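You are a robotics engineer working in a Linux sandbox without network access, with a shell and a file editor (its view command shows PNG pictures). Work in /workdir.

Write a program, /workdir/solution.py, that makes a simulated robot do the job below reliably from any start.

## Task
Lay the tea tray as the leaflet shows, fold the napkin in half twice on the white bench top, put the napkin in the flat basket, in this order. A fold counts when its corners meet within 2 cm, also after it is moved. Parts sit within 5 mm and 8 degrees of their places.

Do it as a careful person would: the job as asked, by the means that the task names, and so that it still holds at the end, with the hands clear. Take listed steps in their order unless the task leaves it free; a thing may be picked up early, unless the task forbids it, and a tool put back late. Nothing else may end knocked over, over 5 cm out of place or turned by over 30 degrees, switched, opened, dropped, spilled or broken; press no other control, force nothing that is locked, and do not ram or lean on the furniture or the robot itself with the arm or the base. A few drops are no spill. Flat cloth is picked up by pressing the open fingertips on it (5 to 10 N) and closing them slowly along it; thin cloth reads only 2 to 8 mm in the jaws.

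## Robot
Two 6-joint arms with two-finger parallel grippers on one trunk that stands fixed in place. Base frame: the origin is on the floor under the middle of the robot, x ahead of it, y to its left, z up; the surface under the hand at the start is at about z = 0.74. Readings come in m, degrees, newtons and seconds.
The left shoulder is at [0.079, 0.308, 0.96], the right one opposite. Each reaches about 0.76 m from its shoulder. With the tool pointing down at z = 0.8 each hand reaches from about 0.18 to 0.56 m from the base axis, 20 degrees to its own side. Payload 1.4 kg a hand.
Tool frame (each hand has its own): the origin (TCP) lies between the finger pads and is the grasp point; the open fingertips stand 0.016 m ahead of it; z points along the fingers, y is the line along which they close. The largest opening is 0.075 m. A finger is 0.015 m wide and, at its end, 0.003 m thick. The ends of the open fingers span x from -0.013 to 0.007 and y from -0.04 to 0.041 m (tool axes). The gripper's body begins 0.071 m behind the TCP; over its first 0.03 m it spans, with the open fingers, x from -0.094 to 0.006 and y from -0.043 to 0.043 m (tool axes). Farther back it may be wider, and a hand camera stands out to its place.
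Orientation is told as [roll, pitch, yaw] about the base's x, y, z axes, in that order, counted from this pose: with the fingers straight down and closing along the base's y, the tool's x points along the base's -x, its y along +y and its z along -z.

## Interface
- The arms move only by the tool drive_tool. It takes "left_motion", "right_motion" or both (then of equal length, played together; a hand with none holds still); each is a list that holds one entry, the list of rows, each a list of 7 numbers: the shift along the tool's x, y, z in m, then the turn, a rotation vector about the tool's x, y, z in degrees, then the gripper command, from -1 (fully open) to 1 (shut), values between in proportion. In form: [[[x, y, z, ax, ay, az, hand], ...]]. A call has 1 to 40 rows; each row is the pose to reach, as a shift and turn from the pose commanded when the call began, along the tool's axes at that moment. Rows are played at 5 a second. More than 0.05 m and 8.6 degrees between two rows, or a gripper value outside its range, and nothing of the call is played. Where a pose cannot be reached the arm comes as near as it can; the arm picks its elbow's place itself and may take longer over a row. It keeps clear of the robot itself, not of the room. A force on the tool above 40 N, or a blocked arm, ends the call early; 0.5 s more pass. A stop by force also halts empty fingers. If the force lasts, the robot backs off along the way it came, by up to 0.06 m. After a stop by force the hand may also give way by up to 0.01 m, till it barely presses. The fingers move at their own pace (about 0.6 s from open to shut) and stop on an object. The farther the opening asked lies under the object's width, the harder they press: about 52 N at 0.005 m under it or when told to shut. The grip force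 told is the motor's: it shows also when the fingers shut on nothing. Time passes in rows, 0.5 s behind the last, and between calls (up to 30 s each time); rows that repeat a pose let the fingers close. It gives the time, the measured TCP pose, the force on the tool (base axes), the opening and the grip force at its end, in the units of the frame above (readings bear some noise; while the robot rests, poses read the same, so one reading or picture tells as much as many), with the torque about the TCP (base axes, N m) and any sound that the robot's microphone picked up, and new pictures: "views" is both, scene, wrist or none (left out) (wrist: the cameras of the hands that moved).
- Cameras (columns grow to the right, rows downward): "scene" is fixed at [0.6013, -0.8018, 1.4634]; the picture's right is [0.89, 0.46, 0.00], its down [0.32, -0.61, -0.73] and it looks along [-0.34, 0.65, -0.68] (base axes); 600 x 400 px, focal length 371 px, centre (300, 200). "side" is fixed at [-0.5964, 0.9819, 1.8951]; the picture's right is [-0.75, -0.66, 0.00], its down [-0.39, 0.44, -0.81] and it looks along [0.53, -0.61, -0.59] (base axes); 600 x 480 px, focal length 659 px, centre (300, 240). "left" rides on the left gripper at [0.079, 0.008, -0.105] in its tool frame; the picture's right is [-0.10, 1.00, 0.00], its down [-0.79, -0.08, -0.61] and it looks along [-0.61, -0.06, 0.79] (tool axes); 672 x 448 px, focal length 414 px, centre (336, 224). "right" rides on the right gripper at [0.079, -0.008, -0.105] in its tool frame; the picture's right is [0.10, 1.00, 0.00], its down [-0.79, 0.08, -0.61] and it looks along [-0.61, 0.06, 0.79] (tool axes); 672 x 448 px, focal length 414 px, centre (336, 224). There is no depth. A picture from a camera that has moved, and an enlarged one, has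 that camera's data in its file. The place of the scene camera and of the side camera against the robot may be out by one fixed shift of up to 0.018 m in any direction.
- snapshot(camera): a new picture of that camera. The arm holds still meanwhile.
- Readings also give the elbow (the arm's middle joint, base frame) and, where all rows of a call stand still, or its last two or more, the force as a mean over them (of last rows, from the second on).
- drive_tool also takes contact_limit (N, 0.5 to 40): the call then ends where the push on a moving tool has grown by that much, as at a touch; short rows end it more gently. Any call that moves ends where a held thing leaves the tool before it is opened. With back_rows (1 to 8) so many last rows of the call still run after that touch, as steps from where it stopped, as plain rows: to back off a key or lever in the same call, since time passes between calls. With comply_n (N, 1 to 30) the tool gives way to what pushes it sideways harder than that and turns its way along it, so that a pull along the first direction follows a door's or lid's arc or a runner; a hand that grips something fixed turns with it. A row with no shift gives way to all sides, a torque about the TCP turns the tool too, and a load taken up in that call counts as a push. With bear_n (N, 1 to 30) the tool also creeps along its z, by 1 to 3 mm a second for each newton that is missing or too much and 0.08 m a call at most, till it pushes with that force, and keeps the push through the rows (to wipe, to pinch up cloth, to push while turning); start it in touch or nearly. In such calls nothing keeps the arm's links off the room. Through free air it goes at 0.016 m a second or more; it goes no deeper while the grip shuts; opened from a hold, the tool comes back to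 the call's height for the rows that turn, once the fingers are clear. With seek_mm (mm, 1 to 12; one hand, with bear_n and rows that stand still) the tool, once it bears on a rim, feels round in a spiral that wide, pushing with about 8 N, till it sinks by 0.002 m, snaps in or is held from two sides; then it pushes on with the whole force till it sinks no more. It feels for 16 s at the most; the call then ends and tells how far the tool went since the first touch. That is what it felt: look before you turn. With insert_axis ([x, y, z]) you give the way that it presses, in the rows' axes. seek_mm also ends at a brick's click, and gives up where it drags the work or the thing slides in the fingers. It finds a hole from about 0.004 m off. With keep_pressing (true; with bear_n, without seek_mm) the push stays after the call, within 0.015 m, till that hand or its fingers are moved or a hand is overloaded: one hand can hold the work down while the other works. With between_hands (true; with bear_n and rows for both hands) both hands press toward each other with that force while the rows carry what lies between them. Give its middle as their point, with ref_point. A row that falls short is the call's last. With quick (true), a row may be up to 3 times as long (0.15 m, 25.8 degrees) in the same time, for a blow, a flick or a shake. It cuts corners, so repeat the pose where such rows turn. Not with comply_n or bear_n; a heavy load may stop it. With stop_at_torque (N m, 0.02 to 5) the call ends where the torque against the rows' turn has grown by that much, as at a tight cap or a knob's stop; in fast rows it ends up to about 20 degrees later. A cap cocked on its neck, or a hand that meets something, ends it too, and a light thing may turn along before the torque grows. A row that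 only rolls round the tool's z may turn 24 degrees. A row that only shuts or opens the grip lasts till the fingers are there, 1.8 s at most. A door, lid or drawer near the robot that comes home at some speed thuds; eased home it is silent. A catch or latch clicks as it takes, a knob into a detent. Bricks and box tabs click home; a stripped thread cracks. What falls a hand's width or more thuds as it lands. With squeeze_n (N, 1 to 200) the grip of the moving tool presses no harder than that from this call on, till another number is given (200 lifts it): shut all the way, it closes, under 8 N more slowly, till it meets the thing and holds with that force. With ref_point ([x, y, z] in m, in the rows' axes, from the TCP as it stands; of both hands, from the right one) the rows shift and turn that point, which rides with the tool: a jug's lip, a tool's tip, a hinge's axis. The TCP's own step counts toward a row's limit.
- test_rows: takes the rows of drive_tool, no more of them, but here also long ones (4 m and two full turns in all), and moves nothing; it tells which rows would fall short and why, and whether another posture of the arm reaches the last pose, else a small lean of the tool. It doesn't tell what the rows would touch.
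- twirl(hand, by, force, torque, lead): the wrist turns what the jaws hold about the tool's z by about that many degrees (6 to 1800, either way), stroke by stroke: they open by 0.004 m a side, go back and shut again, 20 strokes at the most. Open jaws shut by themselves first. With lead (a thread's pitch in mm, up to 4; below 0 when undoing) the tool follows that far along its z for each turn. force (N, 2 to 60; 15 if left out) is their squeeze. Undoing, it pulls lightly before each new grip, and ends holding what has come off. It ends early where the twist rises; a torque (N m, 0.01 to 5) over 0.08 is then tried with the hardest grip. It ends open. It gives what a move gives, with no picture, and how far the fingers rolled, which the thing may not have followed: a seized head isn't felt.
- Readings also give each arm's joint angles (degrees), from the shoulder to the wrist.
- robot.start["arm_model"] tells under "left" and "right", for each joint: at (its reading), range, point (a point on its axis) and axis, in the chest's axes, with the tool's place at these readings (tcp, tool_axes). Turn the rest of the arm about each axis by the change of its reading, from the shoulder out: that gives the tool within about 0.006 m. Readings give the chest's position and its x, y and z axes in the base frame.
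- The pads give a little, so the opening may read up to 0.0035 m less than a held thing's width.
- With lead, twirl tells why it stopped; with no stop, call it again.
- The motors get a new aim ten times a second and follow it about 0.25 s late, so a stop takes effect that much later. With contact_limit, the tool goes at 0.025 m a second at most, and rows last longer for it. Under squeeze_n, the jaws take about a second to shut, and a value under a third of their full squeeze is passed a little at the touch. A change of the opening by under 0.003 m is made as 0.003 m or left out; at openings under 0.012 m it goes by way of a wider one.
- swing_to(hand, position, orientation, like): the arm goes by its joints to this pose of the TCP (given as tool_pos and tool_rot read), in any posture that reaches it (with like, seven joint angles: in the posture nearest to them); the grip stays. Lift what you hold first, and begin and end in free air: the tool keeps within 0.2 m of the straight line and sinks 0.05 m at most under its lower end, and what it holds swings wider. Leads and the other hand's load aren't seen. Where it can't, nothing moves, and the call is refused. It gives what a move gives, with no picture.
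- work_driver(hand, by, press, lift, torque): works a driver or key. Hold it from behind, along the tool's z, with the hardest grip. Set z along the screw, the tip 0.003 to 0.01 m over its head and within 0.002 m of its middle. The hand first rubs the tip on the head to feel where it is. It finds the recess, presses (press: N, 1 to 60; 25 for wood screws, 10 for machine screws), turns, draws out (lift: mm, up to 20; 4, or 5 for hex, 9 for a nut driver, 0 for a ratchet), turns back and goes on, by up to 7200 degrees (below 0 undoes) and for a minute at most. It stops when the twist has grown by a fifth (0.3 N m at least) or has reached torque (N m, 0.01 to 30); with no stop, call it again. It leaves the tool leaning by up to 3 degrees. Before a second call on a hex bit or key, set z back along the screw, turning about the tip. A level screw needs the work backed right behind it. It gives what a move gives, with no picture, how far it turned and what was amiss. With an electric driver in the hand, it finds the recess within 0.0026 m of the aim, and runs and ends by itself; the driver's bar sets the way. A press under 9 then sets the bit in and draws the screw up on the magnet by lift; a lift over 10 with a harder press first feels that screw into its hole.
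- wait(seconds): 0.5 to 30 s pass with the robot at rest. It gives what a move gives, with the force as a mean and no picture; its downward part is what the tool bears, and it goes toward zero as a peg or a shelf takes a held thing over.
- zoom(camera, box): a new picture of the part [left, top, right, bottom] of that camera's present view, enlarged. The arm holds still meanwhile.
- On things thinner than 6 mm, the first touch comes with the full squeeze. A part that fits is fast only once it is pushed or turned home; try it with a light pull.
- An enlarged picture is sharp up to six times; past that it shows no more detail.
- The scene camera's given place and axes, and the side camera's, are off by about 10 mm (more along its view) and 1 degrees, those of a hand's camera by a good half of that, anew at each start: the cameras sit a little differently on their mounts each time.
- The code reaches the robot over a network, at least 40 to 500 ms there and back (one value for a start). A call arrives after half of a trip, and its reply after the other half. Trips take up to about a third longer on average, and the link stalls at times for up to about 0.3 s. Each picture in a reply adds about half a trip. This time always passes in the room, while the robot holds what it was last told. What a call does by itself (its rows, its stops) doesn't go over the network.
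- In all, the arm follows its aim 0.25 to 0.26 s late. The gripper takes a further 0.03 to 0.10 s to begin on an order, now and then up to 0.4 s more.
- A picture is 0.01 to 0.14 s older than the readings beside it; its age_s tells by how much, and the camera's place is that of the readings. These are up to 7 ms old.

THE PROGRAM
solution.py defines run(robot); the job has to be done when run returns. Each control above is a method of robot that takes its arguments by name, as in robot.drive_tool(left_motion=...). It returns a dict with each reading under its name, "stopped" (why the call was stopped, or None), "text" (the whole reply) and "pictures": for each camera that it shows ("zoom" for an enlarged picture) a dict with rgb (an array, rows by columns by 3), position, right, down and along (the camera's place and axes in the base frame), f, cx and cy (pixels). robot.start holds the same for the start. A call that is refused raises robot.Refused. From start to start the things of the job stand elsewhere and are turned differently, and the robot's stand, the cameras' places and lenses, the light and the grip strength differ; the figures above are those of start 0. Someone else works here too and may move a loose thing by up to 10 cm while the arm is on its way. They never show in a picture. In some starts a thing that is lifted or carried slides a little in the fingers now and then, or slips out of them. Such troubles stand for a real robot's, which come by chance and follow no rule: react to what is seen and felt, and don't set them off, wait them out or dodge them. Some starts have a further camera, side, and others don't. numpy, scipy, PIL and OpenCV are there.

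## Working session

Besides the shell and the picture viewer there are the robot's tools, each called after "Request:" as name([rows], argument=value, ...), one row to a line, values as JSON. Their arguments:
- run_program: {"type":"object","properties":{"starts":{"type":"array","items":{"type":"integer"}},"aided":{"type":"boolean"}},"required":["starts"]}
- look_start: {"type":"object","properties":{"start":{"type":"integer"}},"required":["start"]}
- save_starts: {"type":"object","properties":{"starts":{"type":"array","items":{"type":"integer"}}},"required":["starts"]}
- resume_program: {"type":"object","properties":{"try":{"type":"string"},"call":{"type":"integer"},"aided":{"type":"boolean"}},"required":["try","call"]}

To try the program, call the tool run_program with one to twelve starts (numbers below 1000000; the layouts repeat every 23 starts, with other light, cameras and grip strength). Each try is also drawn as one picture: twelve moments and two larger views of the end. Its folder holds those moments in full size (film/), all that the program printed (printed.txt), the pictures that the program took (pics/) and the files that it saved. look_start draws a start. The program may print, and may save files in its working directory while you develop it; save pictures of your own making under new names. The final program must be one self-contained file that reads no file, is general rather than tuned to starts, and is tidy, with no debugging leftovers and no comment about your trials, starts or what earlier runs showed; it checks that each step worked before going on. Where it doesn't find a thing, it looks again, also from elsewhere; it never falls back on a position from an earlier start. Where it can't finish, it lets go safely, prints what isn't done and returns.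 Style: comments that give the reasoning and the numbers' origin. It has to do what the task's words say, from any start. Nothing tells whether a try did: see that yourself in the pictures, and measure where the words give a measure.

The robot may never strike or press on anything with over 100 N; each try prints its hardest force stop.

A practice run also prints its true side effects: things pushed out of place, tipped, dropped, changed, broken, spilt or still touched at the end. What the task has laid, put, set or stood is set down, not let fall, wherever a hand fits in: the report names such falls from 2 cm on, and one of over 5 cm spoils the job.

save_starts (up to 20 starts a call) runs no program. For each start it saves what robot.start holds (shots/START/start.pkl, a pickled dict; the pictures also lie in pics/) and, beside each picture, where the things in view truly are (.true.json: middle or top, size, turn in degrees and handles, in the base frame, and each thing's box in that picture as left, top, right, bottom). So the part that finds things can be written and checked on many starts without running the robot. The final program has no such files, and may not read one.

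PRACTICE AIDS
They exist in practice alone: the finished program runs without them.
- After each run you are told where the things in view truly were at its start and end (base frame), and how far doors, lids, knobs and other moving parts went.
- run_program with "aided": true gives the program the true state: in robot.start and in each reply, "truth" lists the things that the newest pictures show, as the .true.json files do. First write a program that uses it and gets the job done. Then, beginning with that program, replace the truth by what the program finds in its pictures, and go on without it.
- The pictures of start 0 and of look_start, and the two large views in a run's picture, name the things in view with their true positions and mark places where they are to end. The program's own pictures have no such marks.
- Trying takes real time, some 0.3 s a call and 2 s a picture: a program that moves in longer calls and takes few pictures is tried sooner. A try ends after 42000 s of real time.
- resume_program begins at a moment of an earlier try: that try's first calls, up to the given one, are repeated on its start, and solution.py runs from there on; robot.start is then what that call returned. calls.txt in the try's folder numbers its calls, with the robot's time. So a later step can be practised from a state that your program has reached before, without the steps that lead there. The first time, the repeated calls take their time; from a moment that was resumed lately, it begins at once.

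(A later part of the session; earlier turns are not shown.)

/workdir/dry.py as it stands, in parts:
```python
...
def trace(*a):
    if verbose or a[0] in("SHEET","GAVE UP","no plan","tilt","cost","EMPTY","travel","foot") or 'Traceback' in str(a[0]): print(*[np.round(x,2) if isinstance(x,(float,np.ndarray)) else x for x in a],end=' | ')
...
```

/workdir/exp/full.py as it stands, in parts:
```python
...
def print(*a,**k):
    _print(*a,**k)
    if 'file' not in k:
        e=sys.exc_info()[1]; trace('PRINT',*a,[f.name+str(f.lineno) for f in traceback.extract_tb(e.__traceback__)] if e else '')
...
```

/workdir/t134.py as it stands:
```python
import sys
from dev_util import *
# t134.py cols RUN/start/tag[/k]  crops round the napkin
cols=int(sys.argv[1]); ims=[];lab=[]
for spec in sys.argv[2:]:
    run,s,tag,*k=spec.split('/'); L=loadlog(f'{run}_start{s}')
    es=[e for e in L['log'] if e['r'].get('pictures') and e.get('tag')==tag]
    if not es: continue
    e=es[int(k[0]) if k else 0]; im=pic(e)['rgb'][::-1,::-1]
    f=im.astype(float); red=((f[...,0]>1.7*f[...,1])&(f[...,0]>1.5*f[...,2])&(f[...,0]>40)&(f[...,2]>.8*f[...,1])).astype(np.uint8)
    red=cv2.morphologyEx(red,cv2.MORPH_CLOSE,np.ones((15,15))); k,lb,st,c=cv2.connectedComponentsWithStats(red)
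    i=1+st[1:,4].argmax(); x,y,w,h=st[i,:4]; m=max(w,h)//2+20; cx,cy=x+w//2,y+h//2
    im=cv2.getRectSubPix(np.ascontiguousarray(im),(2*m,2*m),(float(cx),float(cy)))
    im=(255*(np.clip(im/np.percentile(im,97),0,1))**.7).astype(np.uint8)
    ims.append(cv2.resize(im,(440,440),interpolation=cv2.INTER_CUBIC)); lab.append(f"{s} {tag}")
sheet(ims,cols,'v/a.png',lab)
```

```bash
cd /workdir; cp -r src old/src_049; cat > t137.py <<'E'
import glob,re,sys,numpy as np
def parse(l):
    v=[list(map(int,m.split(','))) for m in re.findall(r'\[(-?\d+,-?\d+,-?\d+)\]',l)]
    w=l.split('MAX')[1].split()
    return np.array(v[:4],float),np.array(v[4]),int(w[0]),w[2]
def f(P):
    b,t=P[0]-P[1],P[3]-P[2]; o=P[2]-P[1]
    return '%d,%d|%d,%d|%d,%d'%(b[0],b[1],t[0],t[1],o[0],o[1])
for run in sys.argv[1:]:
  for d in sorted(glob.glob(f'runs/{run}_start*')):
    row=d[-3:]; mode=None
    for l in open(d+'/trace.txt'):
        w=l.split()
        if len(w)<2: continue
        if w[1]=='VARIANT': row+=' V'+'/'.join(w[3:])
        if w[1]=='foot': row+=f' foot{w[2]}({w[5]}) '+' '.join(w[7:]).replace('.','').replace(' ','/')
        if w[1]=='tips' and mode: row+=' tips'+w[2]
        if w[1] in('EMPTY','GAVE','STOP','no') : row+=' '+' '.join(w[1:3])
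        if w[1]=='WORM': print(row); row='      W'+'/'.join(w[3:8])+' e'+w[9]; mode='w'
        if w[1]=='went': row+=' went '+' '.join(w[2:5])
        if 'MAX' not in l: continue
        P,at,m,g=parse(l)
        if w[1]=='packet':
            if mode: print(row); row='   '
            mode='s'; P0,at0=P,at; row+=f' pa {f(P)}'
        elif mode=='s' and w[1] in('down','gripped'): row+=f' {w[1][:2]} {f(P-P0)} mv{at[0]-at0[0]}'+(f' g{g}' if w[1]=='gripped' else '')
        elif mode=='s' and w[1]=='in': row+=f' g{g}'
        elif mode=='s' and w[1]=='basket': row+=f' ba {f(P)} m{m} at{at[:2]}'
        elif mode=='w': row+=f' {w[1][:3]} {f(P)} z{P[3,2]-P[2,2]:.0f} m{m}'
    print(row)
E
python3 t137.py 049
```

```text
209 V55/50/6/45/17 pa 4,1|11,-7|-3,3 foot125(-8) [90,55,-12] do 0,0|0,0|0,0 mv0 tips[-3,0,8] gr 0,1|3,-1|0,2 mv0 g2.2 g2.2 ba 0,1|20,-1|-4,4 m19 at[-78  43]
      W4/28/64/12/0 e19 dow 0,1|20,-1|-4,4 z2 m19 went 19 [-6,0,0] 43.1 low 1,1|10,-6|-3,5 z10 m15 don 1,1|13,-3|-3,5 z3 m14
      W4/28/45/4/0 e13 dow 1,1|15,-3|-4,5 z2 m14 went 13 [-5,0,1] 32.3 low 0,2|8,-8|4,9 z11 m17 don 1,3|11,-3|-2,6 z7 m12
210 V55/50/2/45/8 pa 2,-3|9,-10|-4,-1 EMPTY the
    pa 1,-3|9,-10|-5,-1 EMPTY the
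    pa 1,-3|9,-10|-5,-1 EMPTY the ba 2,-3|11,-7|-4,-3 m13 at[-350  165]
      W4/28/32/8/0 e9 dow 2,-3|11,-7|-4,-3 z0 m12 went 9 [-3,0,0] 22.1 low 4,-2|10,-6|-1,-2 z1 m11 don 3,-3|11,-6|-3,-3 z1 m12
      W4/28/45/8/0 e9 dow 3,-3|11,-6|-3,-3 z1 m12 went 9 [-2,0,1] 35.2 low 2,-3|10,-6|-2,-3 z1 m12 don 3,-3|9,-7|-2,-3 z1 m12
211 V55/50/8/45/8 pa 4,-1|7,-7|-6,-2 foot120(-9) [90,55,-12] do 0,0|0,0|0,0 mv0 tips[-3,2,8] gr 0,1|1,-1|0,2 mv0 g2.2 g2.4 ba 4,-1|7,-14|-2,-5 m19 at[-70  60]
      W4/28/32/8/0 e5 dow 4,0|7,-12|-2,-6 z0 m19 went 7 [-3,1,0] 24.8 low 3,1|7,-13|-1,-4 z0 m18 don 3,0|6,-15|-3,-4 z2 m19
      W4/28/45/4/0 e5 dow 3,0|6,-15|-3,-4 z0 m19 went 7 [-3,1,1] 37.1 low 3,0|6,-15|-2,-4 z0 m19 don 3,1|4,-15|-2,-5 z2 m21
212 V55/50/5/45/0 pa 2,-3|15,-3|-5,-1 foot144(0) [90,50,-12] do 0,-1|0,0|0,-2 mv0 tips[-5,1,7] gr 0,-1|7,-3|-1,0 mv2 g2.2 g2.2 ba 3,-5|25,0|-6,1 m25 at[-79  63]
      W4/28/64/12/0 e25 dow 2,-4|25,0|-6,2 z2 m25 went 25 [-5,0,0] 37.8 low 3,-3|12,-1|-2,2 z26 m29 don 3,-5|15,-2|-5,2 z17 m22
      W7/0/55/8/1 e14 dow 3,-3|11,-3|-3,3 z13 m17 went 14 [0,-2,0] 40.0 low 1,-3|11,-1|-2,0 z13 m17 don 2,-4|10,2|-4,1 z10 m14
230 V55/50/2/45/8 pa 0,12|5,-9|-1,8 foot134(0) [90,55,-12] do 0,0|0,0|0,0 mv0 tips[-1,2,7] gr 1,0|0,0|2,1 mv2 g2.0 g2.0 ba -1,8|7,-8|-1,10 m10 at[-78  61]
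      W4/28/45/8/0 e7 dow -3,8|7,-9|-2,11 z2 m11 went 7 [0,1,0] 36.7 low -2,8|1,-10|3,11 z5 m11 don -1,8|7,-9|-1,11 z1 m10
      W7/0/55/8/1 e10 dow -1,8|7,-9|-1,11 z3 m11 went 10 [-2,0,0] 42.8 low 0,8|12,-15|2,11 z2 m20 don 0,7|5,-10|1,11 z2 m11
232 V55/50/8/45/8 pa 7,0|11,-8|-7,6 foot135(0) [90,50,-12] do 0,0|0,0|0,0 mv0 tips[-1,0,2] EMPTY the
    pa 8,1|11,-7|-7,5 foot135(2) [90,55,-12] do 0,0|0,0|0,0 mv0 tips[-2,-1,3] gr -1,0|0,-1|0,1 mv0 g0.7 g0.7 ba 5,5|14,0|-9,1 m15 at[-414   24]
      W4/28/45/8/0 e12 dow 5,4|15,0|-10,0 z2 m15 went 12 [-1,-1,0] 31.7 low 5,6|13,-4|-5,5 z14 m24 don 5,5|13,0|-9,1 z4 m15
      W4/70/60/8/0 e11 dow 5,5|13,0|-9,1 z3 m15 went 11 [-2,0,0] 48.5 low 5,7|13,-3|-11,2 z4 m16 don 5,6|13,-2|-11,0 z3 m17
235 V55/50/6/45/17 pa 3,-6|11,-6|-1,4 foot149(1) [90,55,-12] do 0,0|0,0|0,0 mv0 tips[-1,-1,2] EMPTY the
    pa 4,-5|12,-5|0,5 foot149(2) [90,55,-12] do 0,0|0,0|0,0 mv0 tips[0,-2,1] gr 0,-1|0,-1|0,1 mv0 g0.7 g0.7 ba 5,-6|12,-2|-2,4 m13 at[-388    7]
      W4/28/45/4/0 e11 dow 5,-6|12,-2|-1,4 z2 m12 went 11 [-2,-1,0] 32.2 low 5,-5|9,-5|1,7 z0 m13 don 6,-3|11,-3|0,7 z2 m12
      W4/70/60/8/0 e11 dow 6,-3|11,-3|0,7 z2 m12 went 11 [-4,-1,0] 49.2 low 6,-3|9,-5|-2,6 z3 m11 don 6,-3|10,-5|-2,6 z2 m11
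239 V55/50/5/45/0 pa 3,0|7,-9|-5,3 foot140(6) [90,55,-12] do 0,0|0,0|0,0 mv0 tips[-2,1,6] gr 1,1|11,-2|0,2 mv1 g1.8 g1.8 ba 4,1|24,-9|-4,4 m24 at[-84  64]
      W4/28/45/4/0 e23 dow 4,1|24,-9|-4,4 z2 m24 went 23 [-10,1,0] 20.0 low 3,0|-7,-12|20,2 z18 m24 don 2,0|-11,-11|18,2 z16 m22
      W4/28/32/8/0 e6 dow 2,0|-9,-11|17,2 z14 m20 went 7 [-1,0,0] 23.3 low 3,1|-10,-9|22,2 z16 m23 don 1,1|-12,-12|18,3 z17 m23
242 V55/50/2/45/8 pa 0,-1|13,-6|-4,-3 foot131(-7) [90,50,-12] do 0,0|0,0|0,0 mv0 tips[-3,-1,7] gr 0,1|2,1|-1,-1 mv1 g2.2 g2.3 ba -1,-1|19,-1|-5,-3 m19 at[-85  55]
      W7/0/55/8/1 e18 dow -1,-1|19,-1|-5,-3 z3 m19 went 18 [-4,0,0] 36.4 low -2,0|13,2|-4,-3 z1 m13 don -2,0|8,4|-5,-2 z1 m9
      W4/28/32/8/0 e9 dow -2,-1|8,3|-5,-3 z1 m9 went 9 [-2,0,1] 22.0 low 0,-1|9,2|-3,-3 z2 m9 don -2,-2|7,2|-5,-4 z1 m7
245 V55/50/8/45/8 pa 2,1|9,-7|-1,7 foot120(-12) [90,50,-12] do -1,0|-2,0|1,0 mv-1 tips[-2,4,9] gr 1,0|2,-2|0,-1 mv-3 g2.6 g2.6 ba 1,0|19,-6|-4,9 m19 at[-70  57]
      W7/0/55/8/1 e18 dow 1,0|19,-6|-4,9 z2 m19 went 18 [-2,-1,0] 36.0 low 0,1|14,-1|-3,8 z1 m14 don 1,-1|8,3|-3,7 z1 m11
      W4/28/64/12/0 e8 dow 1,-1|8,3|-3,7 z0 m11 went 8 [-2,0,0] 55.4 low 0,0|5,0|-2,8 z1 m10 don 0,1|7,1|-2,7 z1 m9
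247 V55/50/6/45/17 pa 6,1|8,-9|-1,6 foot141(4) [90,55,-12] do 0,0|0,0|0,0 mv0 tips[1,-1,0] EMPTY the
    pa 6,2|8,-8|-1,7 foot142(5) [90,55,-12] do 0,0|0,0|0,0 mv0 tips[0,-1,1] EMPTY the
    pa 5,2|8,-10|-1,8 foot141(5) [90,55,-12] do 0,0|0,0|0,0 mv0 tips[0,1,1] EMPTY the ba 6,2|8,-8|-1,7 m11 at[-402   84]
      W4/70/60/8/0 e7 dow 5,2|8,-7|-1,7 z5 m11 went 7 [-2,0,0] 51.8 low 6,4|8,-7|-3,8 z3 m10 don 6,3|9,-8|-2,8 z3 m12
      W4/28/64/12/0 e8 dow 5,3|9,-8|-3,8 z2 m12 went 8 [0,0,0] 54.0 low 6,2|9,-9|-3,8 z3 m12 don 5,3|9,-8|-3,8 z1 m12
250 V55/50/5/45/0 pa 4,-4|10,-7|-3,4 foot142(3) [90,55,-12] do 0,0|-1,0|1,-1 mv0 tips[-3,-1,5] gr 0,2|9,-2|1,1 mv-1 g1.9 g1.9 ba 4,-2|25,-7|-2,5 m26 at[-84  66]
      W4/70/60/8/0 e25 dow 4,-2|25,-7|-2,5 z4 m26 went 25 [-9,1,1] 35.0 low 4,0|14,-6|-3,5 z14 m21 don 4,-1|15,-6|-1,5 z3 m15
      W4/28/45/8/0 e14 dow 4,-1|14,-8|-1,6 z3 m16 went 14 [-1,0,0] 30.7 low 4,0|10,-8|1,6 z1 m13 don 2,-1|7,-8|0,6 z1 m11
```

```bash
cd /workdir
python3 t134.py 4 049/209/basketview 049/212/basketview 049/242/basketview 049/245/basketview 049/250/basketview 049/239/basketview 049/211/basketview 049/230/basketview
```

```text
(no output)
```

View /workdir/v/a.png

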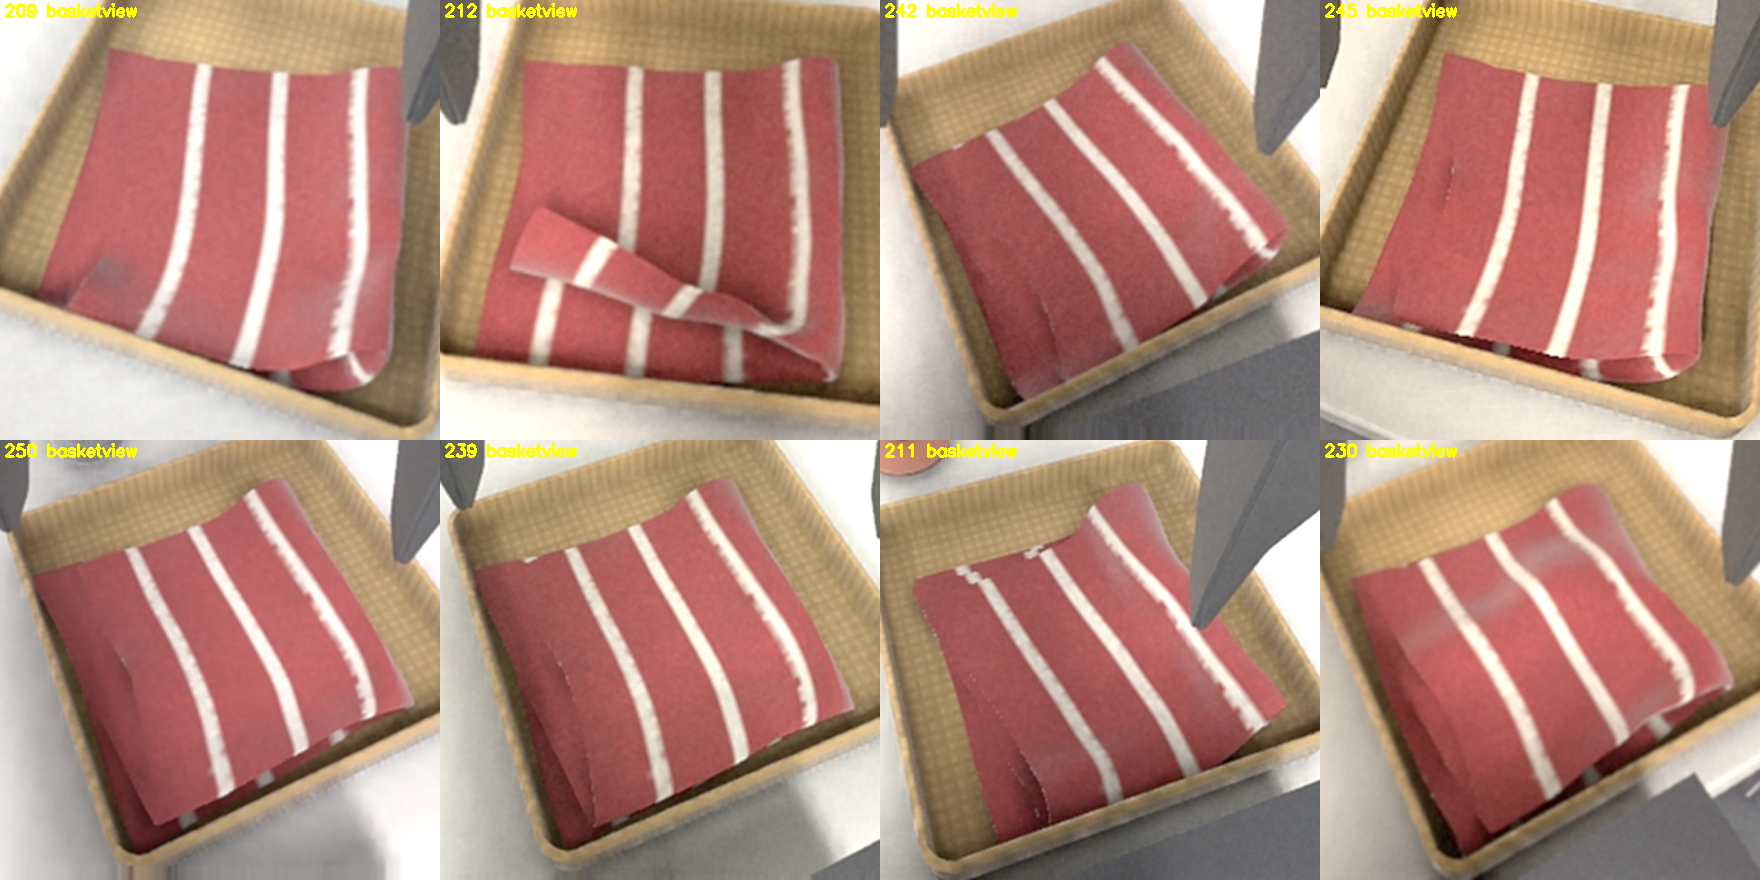

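```bash
cd /workdir; cat src/30_view.py; cat dev_util.py; grep -n "def tint_of" -A16 src/*.py | cut -d- -f3- | head -24; grep -n "def looks_at" -A22 src/60_survey.py
```

```text
# ---------------------------------------------------------------- pictures

class View:
    """A hand camera's picture; its pose follows the arm's calibration."""

    def __init__(self, picture, arm):
        self.rgb = np.asarray(picture['rgb'])[..., :3]
        self.f, self.centre = picture['f'], np.array([picture['cx'], picture['cy']])
        self.size = np.array(self.rgb.shape[1::-1])
        self.place = np.array(picture['position'], float)
        self.axes = squared_up(np.array([picture['right'], picture['down'], picture['along']]).T)
        self.arm, self.source = arm, self
        tool = self.axes @ turn(MOUNTS[arm.side][1]).T
        self.q, self.gap = arm.joints_read_at(self.place - tool @ MOUNTS[arm.side][0], tool), arm.gap
        self.recalibrate()

    def recalibrate(self):
        place, axes = self.arm.pose(self.q)
        self.place, self.axes = place + axes @ self.arm.mount, axes @ self.arm.mount_axes

    def moved(self, place, axes):
        """The same picture, taken for one from another camera pose."""
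        other = copy(self)
        other.place, other.axes = place, axes
        return other

    def without(self, parts, margin=6):
        """The same picture with these parts, and so many pixels round them, counted as hidden."""
        other = self.moved(self.place, self.axes)
        other.clear = self.clear.copy()
        for part in parts:
            other.clear[cv2.dilate(part.mask(self), np.ones((2 * margin + 1,) * 2)) > 0] = 0
        return other

    def changed(self, change):
        return self.moved(self.place + change[:3], turn(change[3:]) @ self.axes)

    def pixels(self, points):
        local = (np.asarray(points) - self.place) @ self.axes
        return self.centre + self.f * local[..., :2] / np.maximum(local[..., 2:], 1e-3)

    def edge(self, points, ways, outward):
        """Pixels of points on edges that run along `ways`, and the edges' outward normals in the picture."""
        pixels = self.pixels(points)
        normals = unit(self.pixels(points + 1e-4 * ways) - pixels + 1e-12)[:, ::-1] * [1, -1]
        return pixels, normals * np.sign(((self.pixels(points + 1e-4 * outward) - pixels) * normals).sum(axis=1))[:, None]

    def rays(self, pixels):
        local = (np.asarray(pixels, float) - self.centre) / self.f
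        return np.concatenate([local, np.ones_like(local[..., :1])], axis=-1) @ self.axes.T

    def on_level(self, pixels, z):
        rays = self.rays(pixels)
        return self.place + rays * (z - self.place[2]) / np.minimum(rays[..., 2:], -1e-3)

    def inside(self, pixels, margin=2):
        return ((pixels > margin) & (pixels < self.size - margin)).all(axis=-1)

    @cached_property
    def clear(self):
        """1 where the picture shows the room, 0 where the camera's own gripper is in the way."""
        mask = np.ones(self.rgb.shape[:2], np.uint8)
        outlines = finger_pixels(self, self.arm.mount, self.arm.mount_axes, FINGER_SHADOW)
        for outline in outlines:
            cv2.fillPoly(mask, [np.round(outline).astype(np.int32)], 0)
        mask[int(outlines[:, 0, 1].min()) - 45:] = 0
        return cv2.erode(mask, np.ones((5, 5), np.uint8)).astype(np.float32)

    def shows(self, pixels, margin=2):
        return self.inside(pixels, margin) & (sample(self.clear, pixels) > 0.99)

    @cached_property
    def white(self):
        """The colour of the white bench in this picture."""
        pixels = grid_over([2, 2], self.size, 4)
        spots = self.on_level(pixels, BENCH)
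        on_bench = (spots[..., 0] > 0.2) & (spots[..., 0] < 0.85) & (abs(spots[..., 1]) < 0.75) & self.shows(pixels)
        some = sample(self.rgb, pixels)[on_bench].astype(np.float32) + 2
        grey = some[(some.min(axis=1) > 0.8 * some.max(axis=1)) & (some[:, 1] > 0.45 * self.arm.white[1])]
        if len(grey) > 500:
            # Where the bench is overexposed it tells nothing of the cast, which then stays as it was.
            bench = grey[grey[:, 1] >= np.percentile(grey[:, 1], 50)]
            unclipped = bench[bench.max(axis=1) < 252]
            cast = np.median(unclipped, axis=0) if len(unclipped) > 200 else self.arm.white
            self.arm.white = cast * np.median(bench[:, 1]) / cast[1]
        return self.arm.white

    @property
    def colour(self):
        return balanced(self.source)

    def from_above(self, image, grid, z):
        """An image of this view, redrawn on a grid of places (..., 2) at height z; 0 where unseen."""
        pixels = self.pixels(np.concatenate([grid, np.full(grid.shape[:-1] + (1,), z)], axis=-1))
        return sample(image * self.clear, pixels) * self.inside(pixels)


@lru_cache(maxsize=3)
def balanced(view):
    """A picture with its cast and exposure taken out: the white bench is about (1, 1, 1)."""
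    return np.minimum((view.rgb.astype(np.float32) + 2) / view.white, 257 / view.white.max())


def grid_over(low, high, step):
    return np.stack(np.meshgrid(np.arange(low[0], high[0], step), np.arange(low[1], high[1], step),
                                indexing='ij'), axis=-1)


def ramp(values, zero, one):
    return np.clip((values - zero) / (one - zero), 0, 1).astype(np.float32)


def sample(image, pixels):
    """Image values at sub-pixel places; the last axis is the colour, if there is one."""
    where = np.asarray(pixels, np.float32).reshape(-1, pixels.shape[-2], 2) - 0.5
    values = cv2.remap(image, where, None, cv2.INTER_LINEAR, borderMode=cv2.BORDER_REPLICATE)
    return values.reshape(pixels.shape[:-1] + image.shape[2:])


def peak_of(curves):
    """Sub-sample place and height of each row's highest point."""
    rows = np.arange(len(curves))
    best = curves[:, 1:-1].argmax(axis=1) + 1
    a, b, c = curves[rows, best - 1], curves[rows, best], curves[rows, best + 1]
    return best + np.clip(0.5 * (a - c) / np.minimum(a - 2 * b + c, -1e-9), -0.5, 0.5), b


def across(pixels, normals, reach):
    """Half-pixel steps along the normals, and the places that they lead to."""
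    steps = np.arange(-reach, reach + 0.25, 0.5)
    return steps, pixels[:, None] + normals[:, None] * steps[:, None]


import pickle, json, numpy as np, cv2
from PIL import Image
def load(s): return pickle.load(open(f'/workdir/shots/{s}/start.pkl','rb'))
def truth(s):
    import glob
    out=[]
    for f in glob.glob(f'/workdir/shots/{s}/pics/*.true.json'):
        for t in json.load(open(f))['things']:
            key=(t['name'],tuple(t.get('centre',t.get('top'))))
            if key not in [k for k,_ in out]: out.append((key,t))
    return [t for _,t in out]
def sheet(ims,cols,path,labels=None):
    h=max(i.shape[0] for i in ims); w=max(i.shape[1] for i in ims)
    rows=(len(ims)+cols-1)//cols
    S=np.zeros((rows*h,cols*w,3),np.uint8)
    for k,i in enumerate(ims):
        i=np.ascontiguousarray(i).copy()
        if i.ndim==2: i=np.dstack([i]*3)
        if labels: cv2.putText(i,str(labels[k]),(4,16),0,0.55,(255,255,0),2)
        S[k//cols*h:k//cols*h+i.shape[0],k%cols*w:k%cols*w+i.shape[1]]=i
    Image.fromarray(S).save(path)
def loadlog(run):
    L=pickle.load(open(f'/workdir/runs/{run}/log.pkl','rb'))
    last=L['start']
    for e in L['log']:
        if 'clock' in e['r']: last=e['r']
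        e['last']=last
    return L
def pic(e):
    c,p=next(iter(e['r']['pictures'].items()))
    return dict(p,rgb=cv2.imdecode(p['png'],1))
src/45_parts.py:38:def tint_of(view, kind):
    """Per pixel, 1 for this kind of part's colour and 0 for any other."""
    return within_tints(view.source, *kind.tints)


@lru_cache(maxsize=4)
def within_tints(view, *tints):
    colour = cv2.GaussianBlur(view.colour, (0, 0), 0.8)
    shares = -np.diff(colour, axis=2) / colour.max(axis=2, keepdims=True)
    return np.max([np.prod([ramp(np.minimum(shares[..., i] - low, high - shares[..., i]), -0.012, 0.012)
                            for i, (low, high) in enumerate(windows)], axis=0) for windows in tints], axis=0)


class Part:
    """A part at a pose: `place` is the middle of its foot."""

    def __init__(self, kind, place, axes=np.eye(3)):
29:def looks_at(room, spot, swings, tilt, distance, arm=None):
30-    """Pictures of a spot by this hand or the nearer one, from these directions off its straight way there, as asked for."""
31-    arm = arm or min(room.body.arms, key=lambda arm: arm.bearing(spot)[1])
32-    room.park(room.body.other(arm))
33-    ahead = np.degrees(arm.bearing(spot)[0])
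34-    yield from filter(None, (room.peer(arm, spot, ahead + swing, tilt, distance) for swing in swings))
35-
36-
37-def sightings_of(landmark, views, turned=15):
38-    """What these views tell of a landmark that is known only roughly, if they show enough of it."""
39-    found = []
40-    for view in views:
41-        score, seen = landmark.search(view, np.degrees(landmark.yaw) + np.arange(-turned, turned + 1, 5))
42-        try:
43-            if score > 0.45:
44-                found.append(seen.sight(view)._replace(landmark=landmark))
45-        except Trouble:
46-            pass
47-    return found
48-
49-
50-def note_move(room, landmark, place, yaw):
51-    """Note a new pose of the basket, or of the tray with what stands on it."""
```

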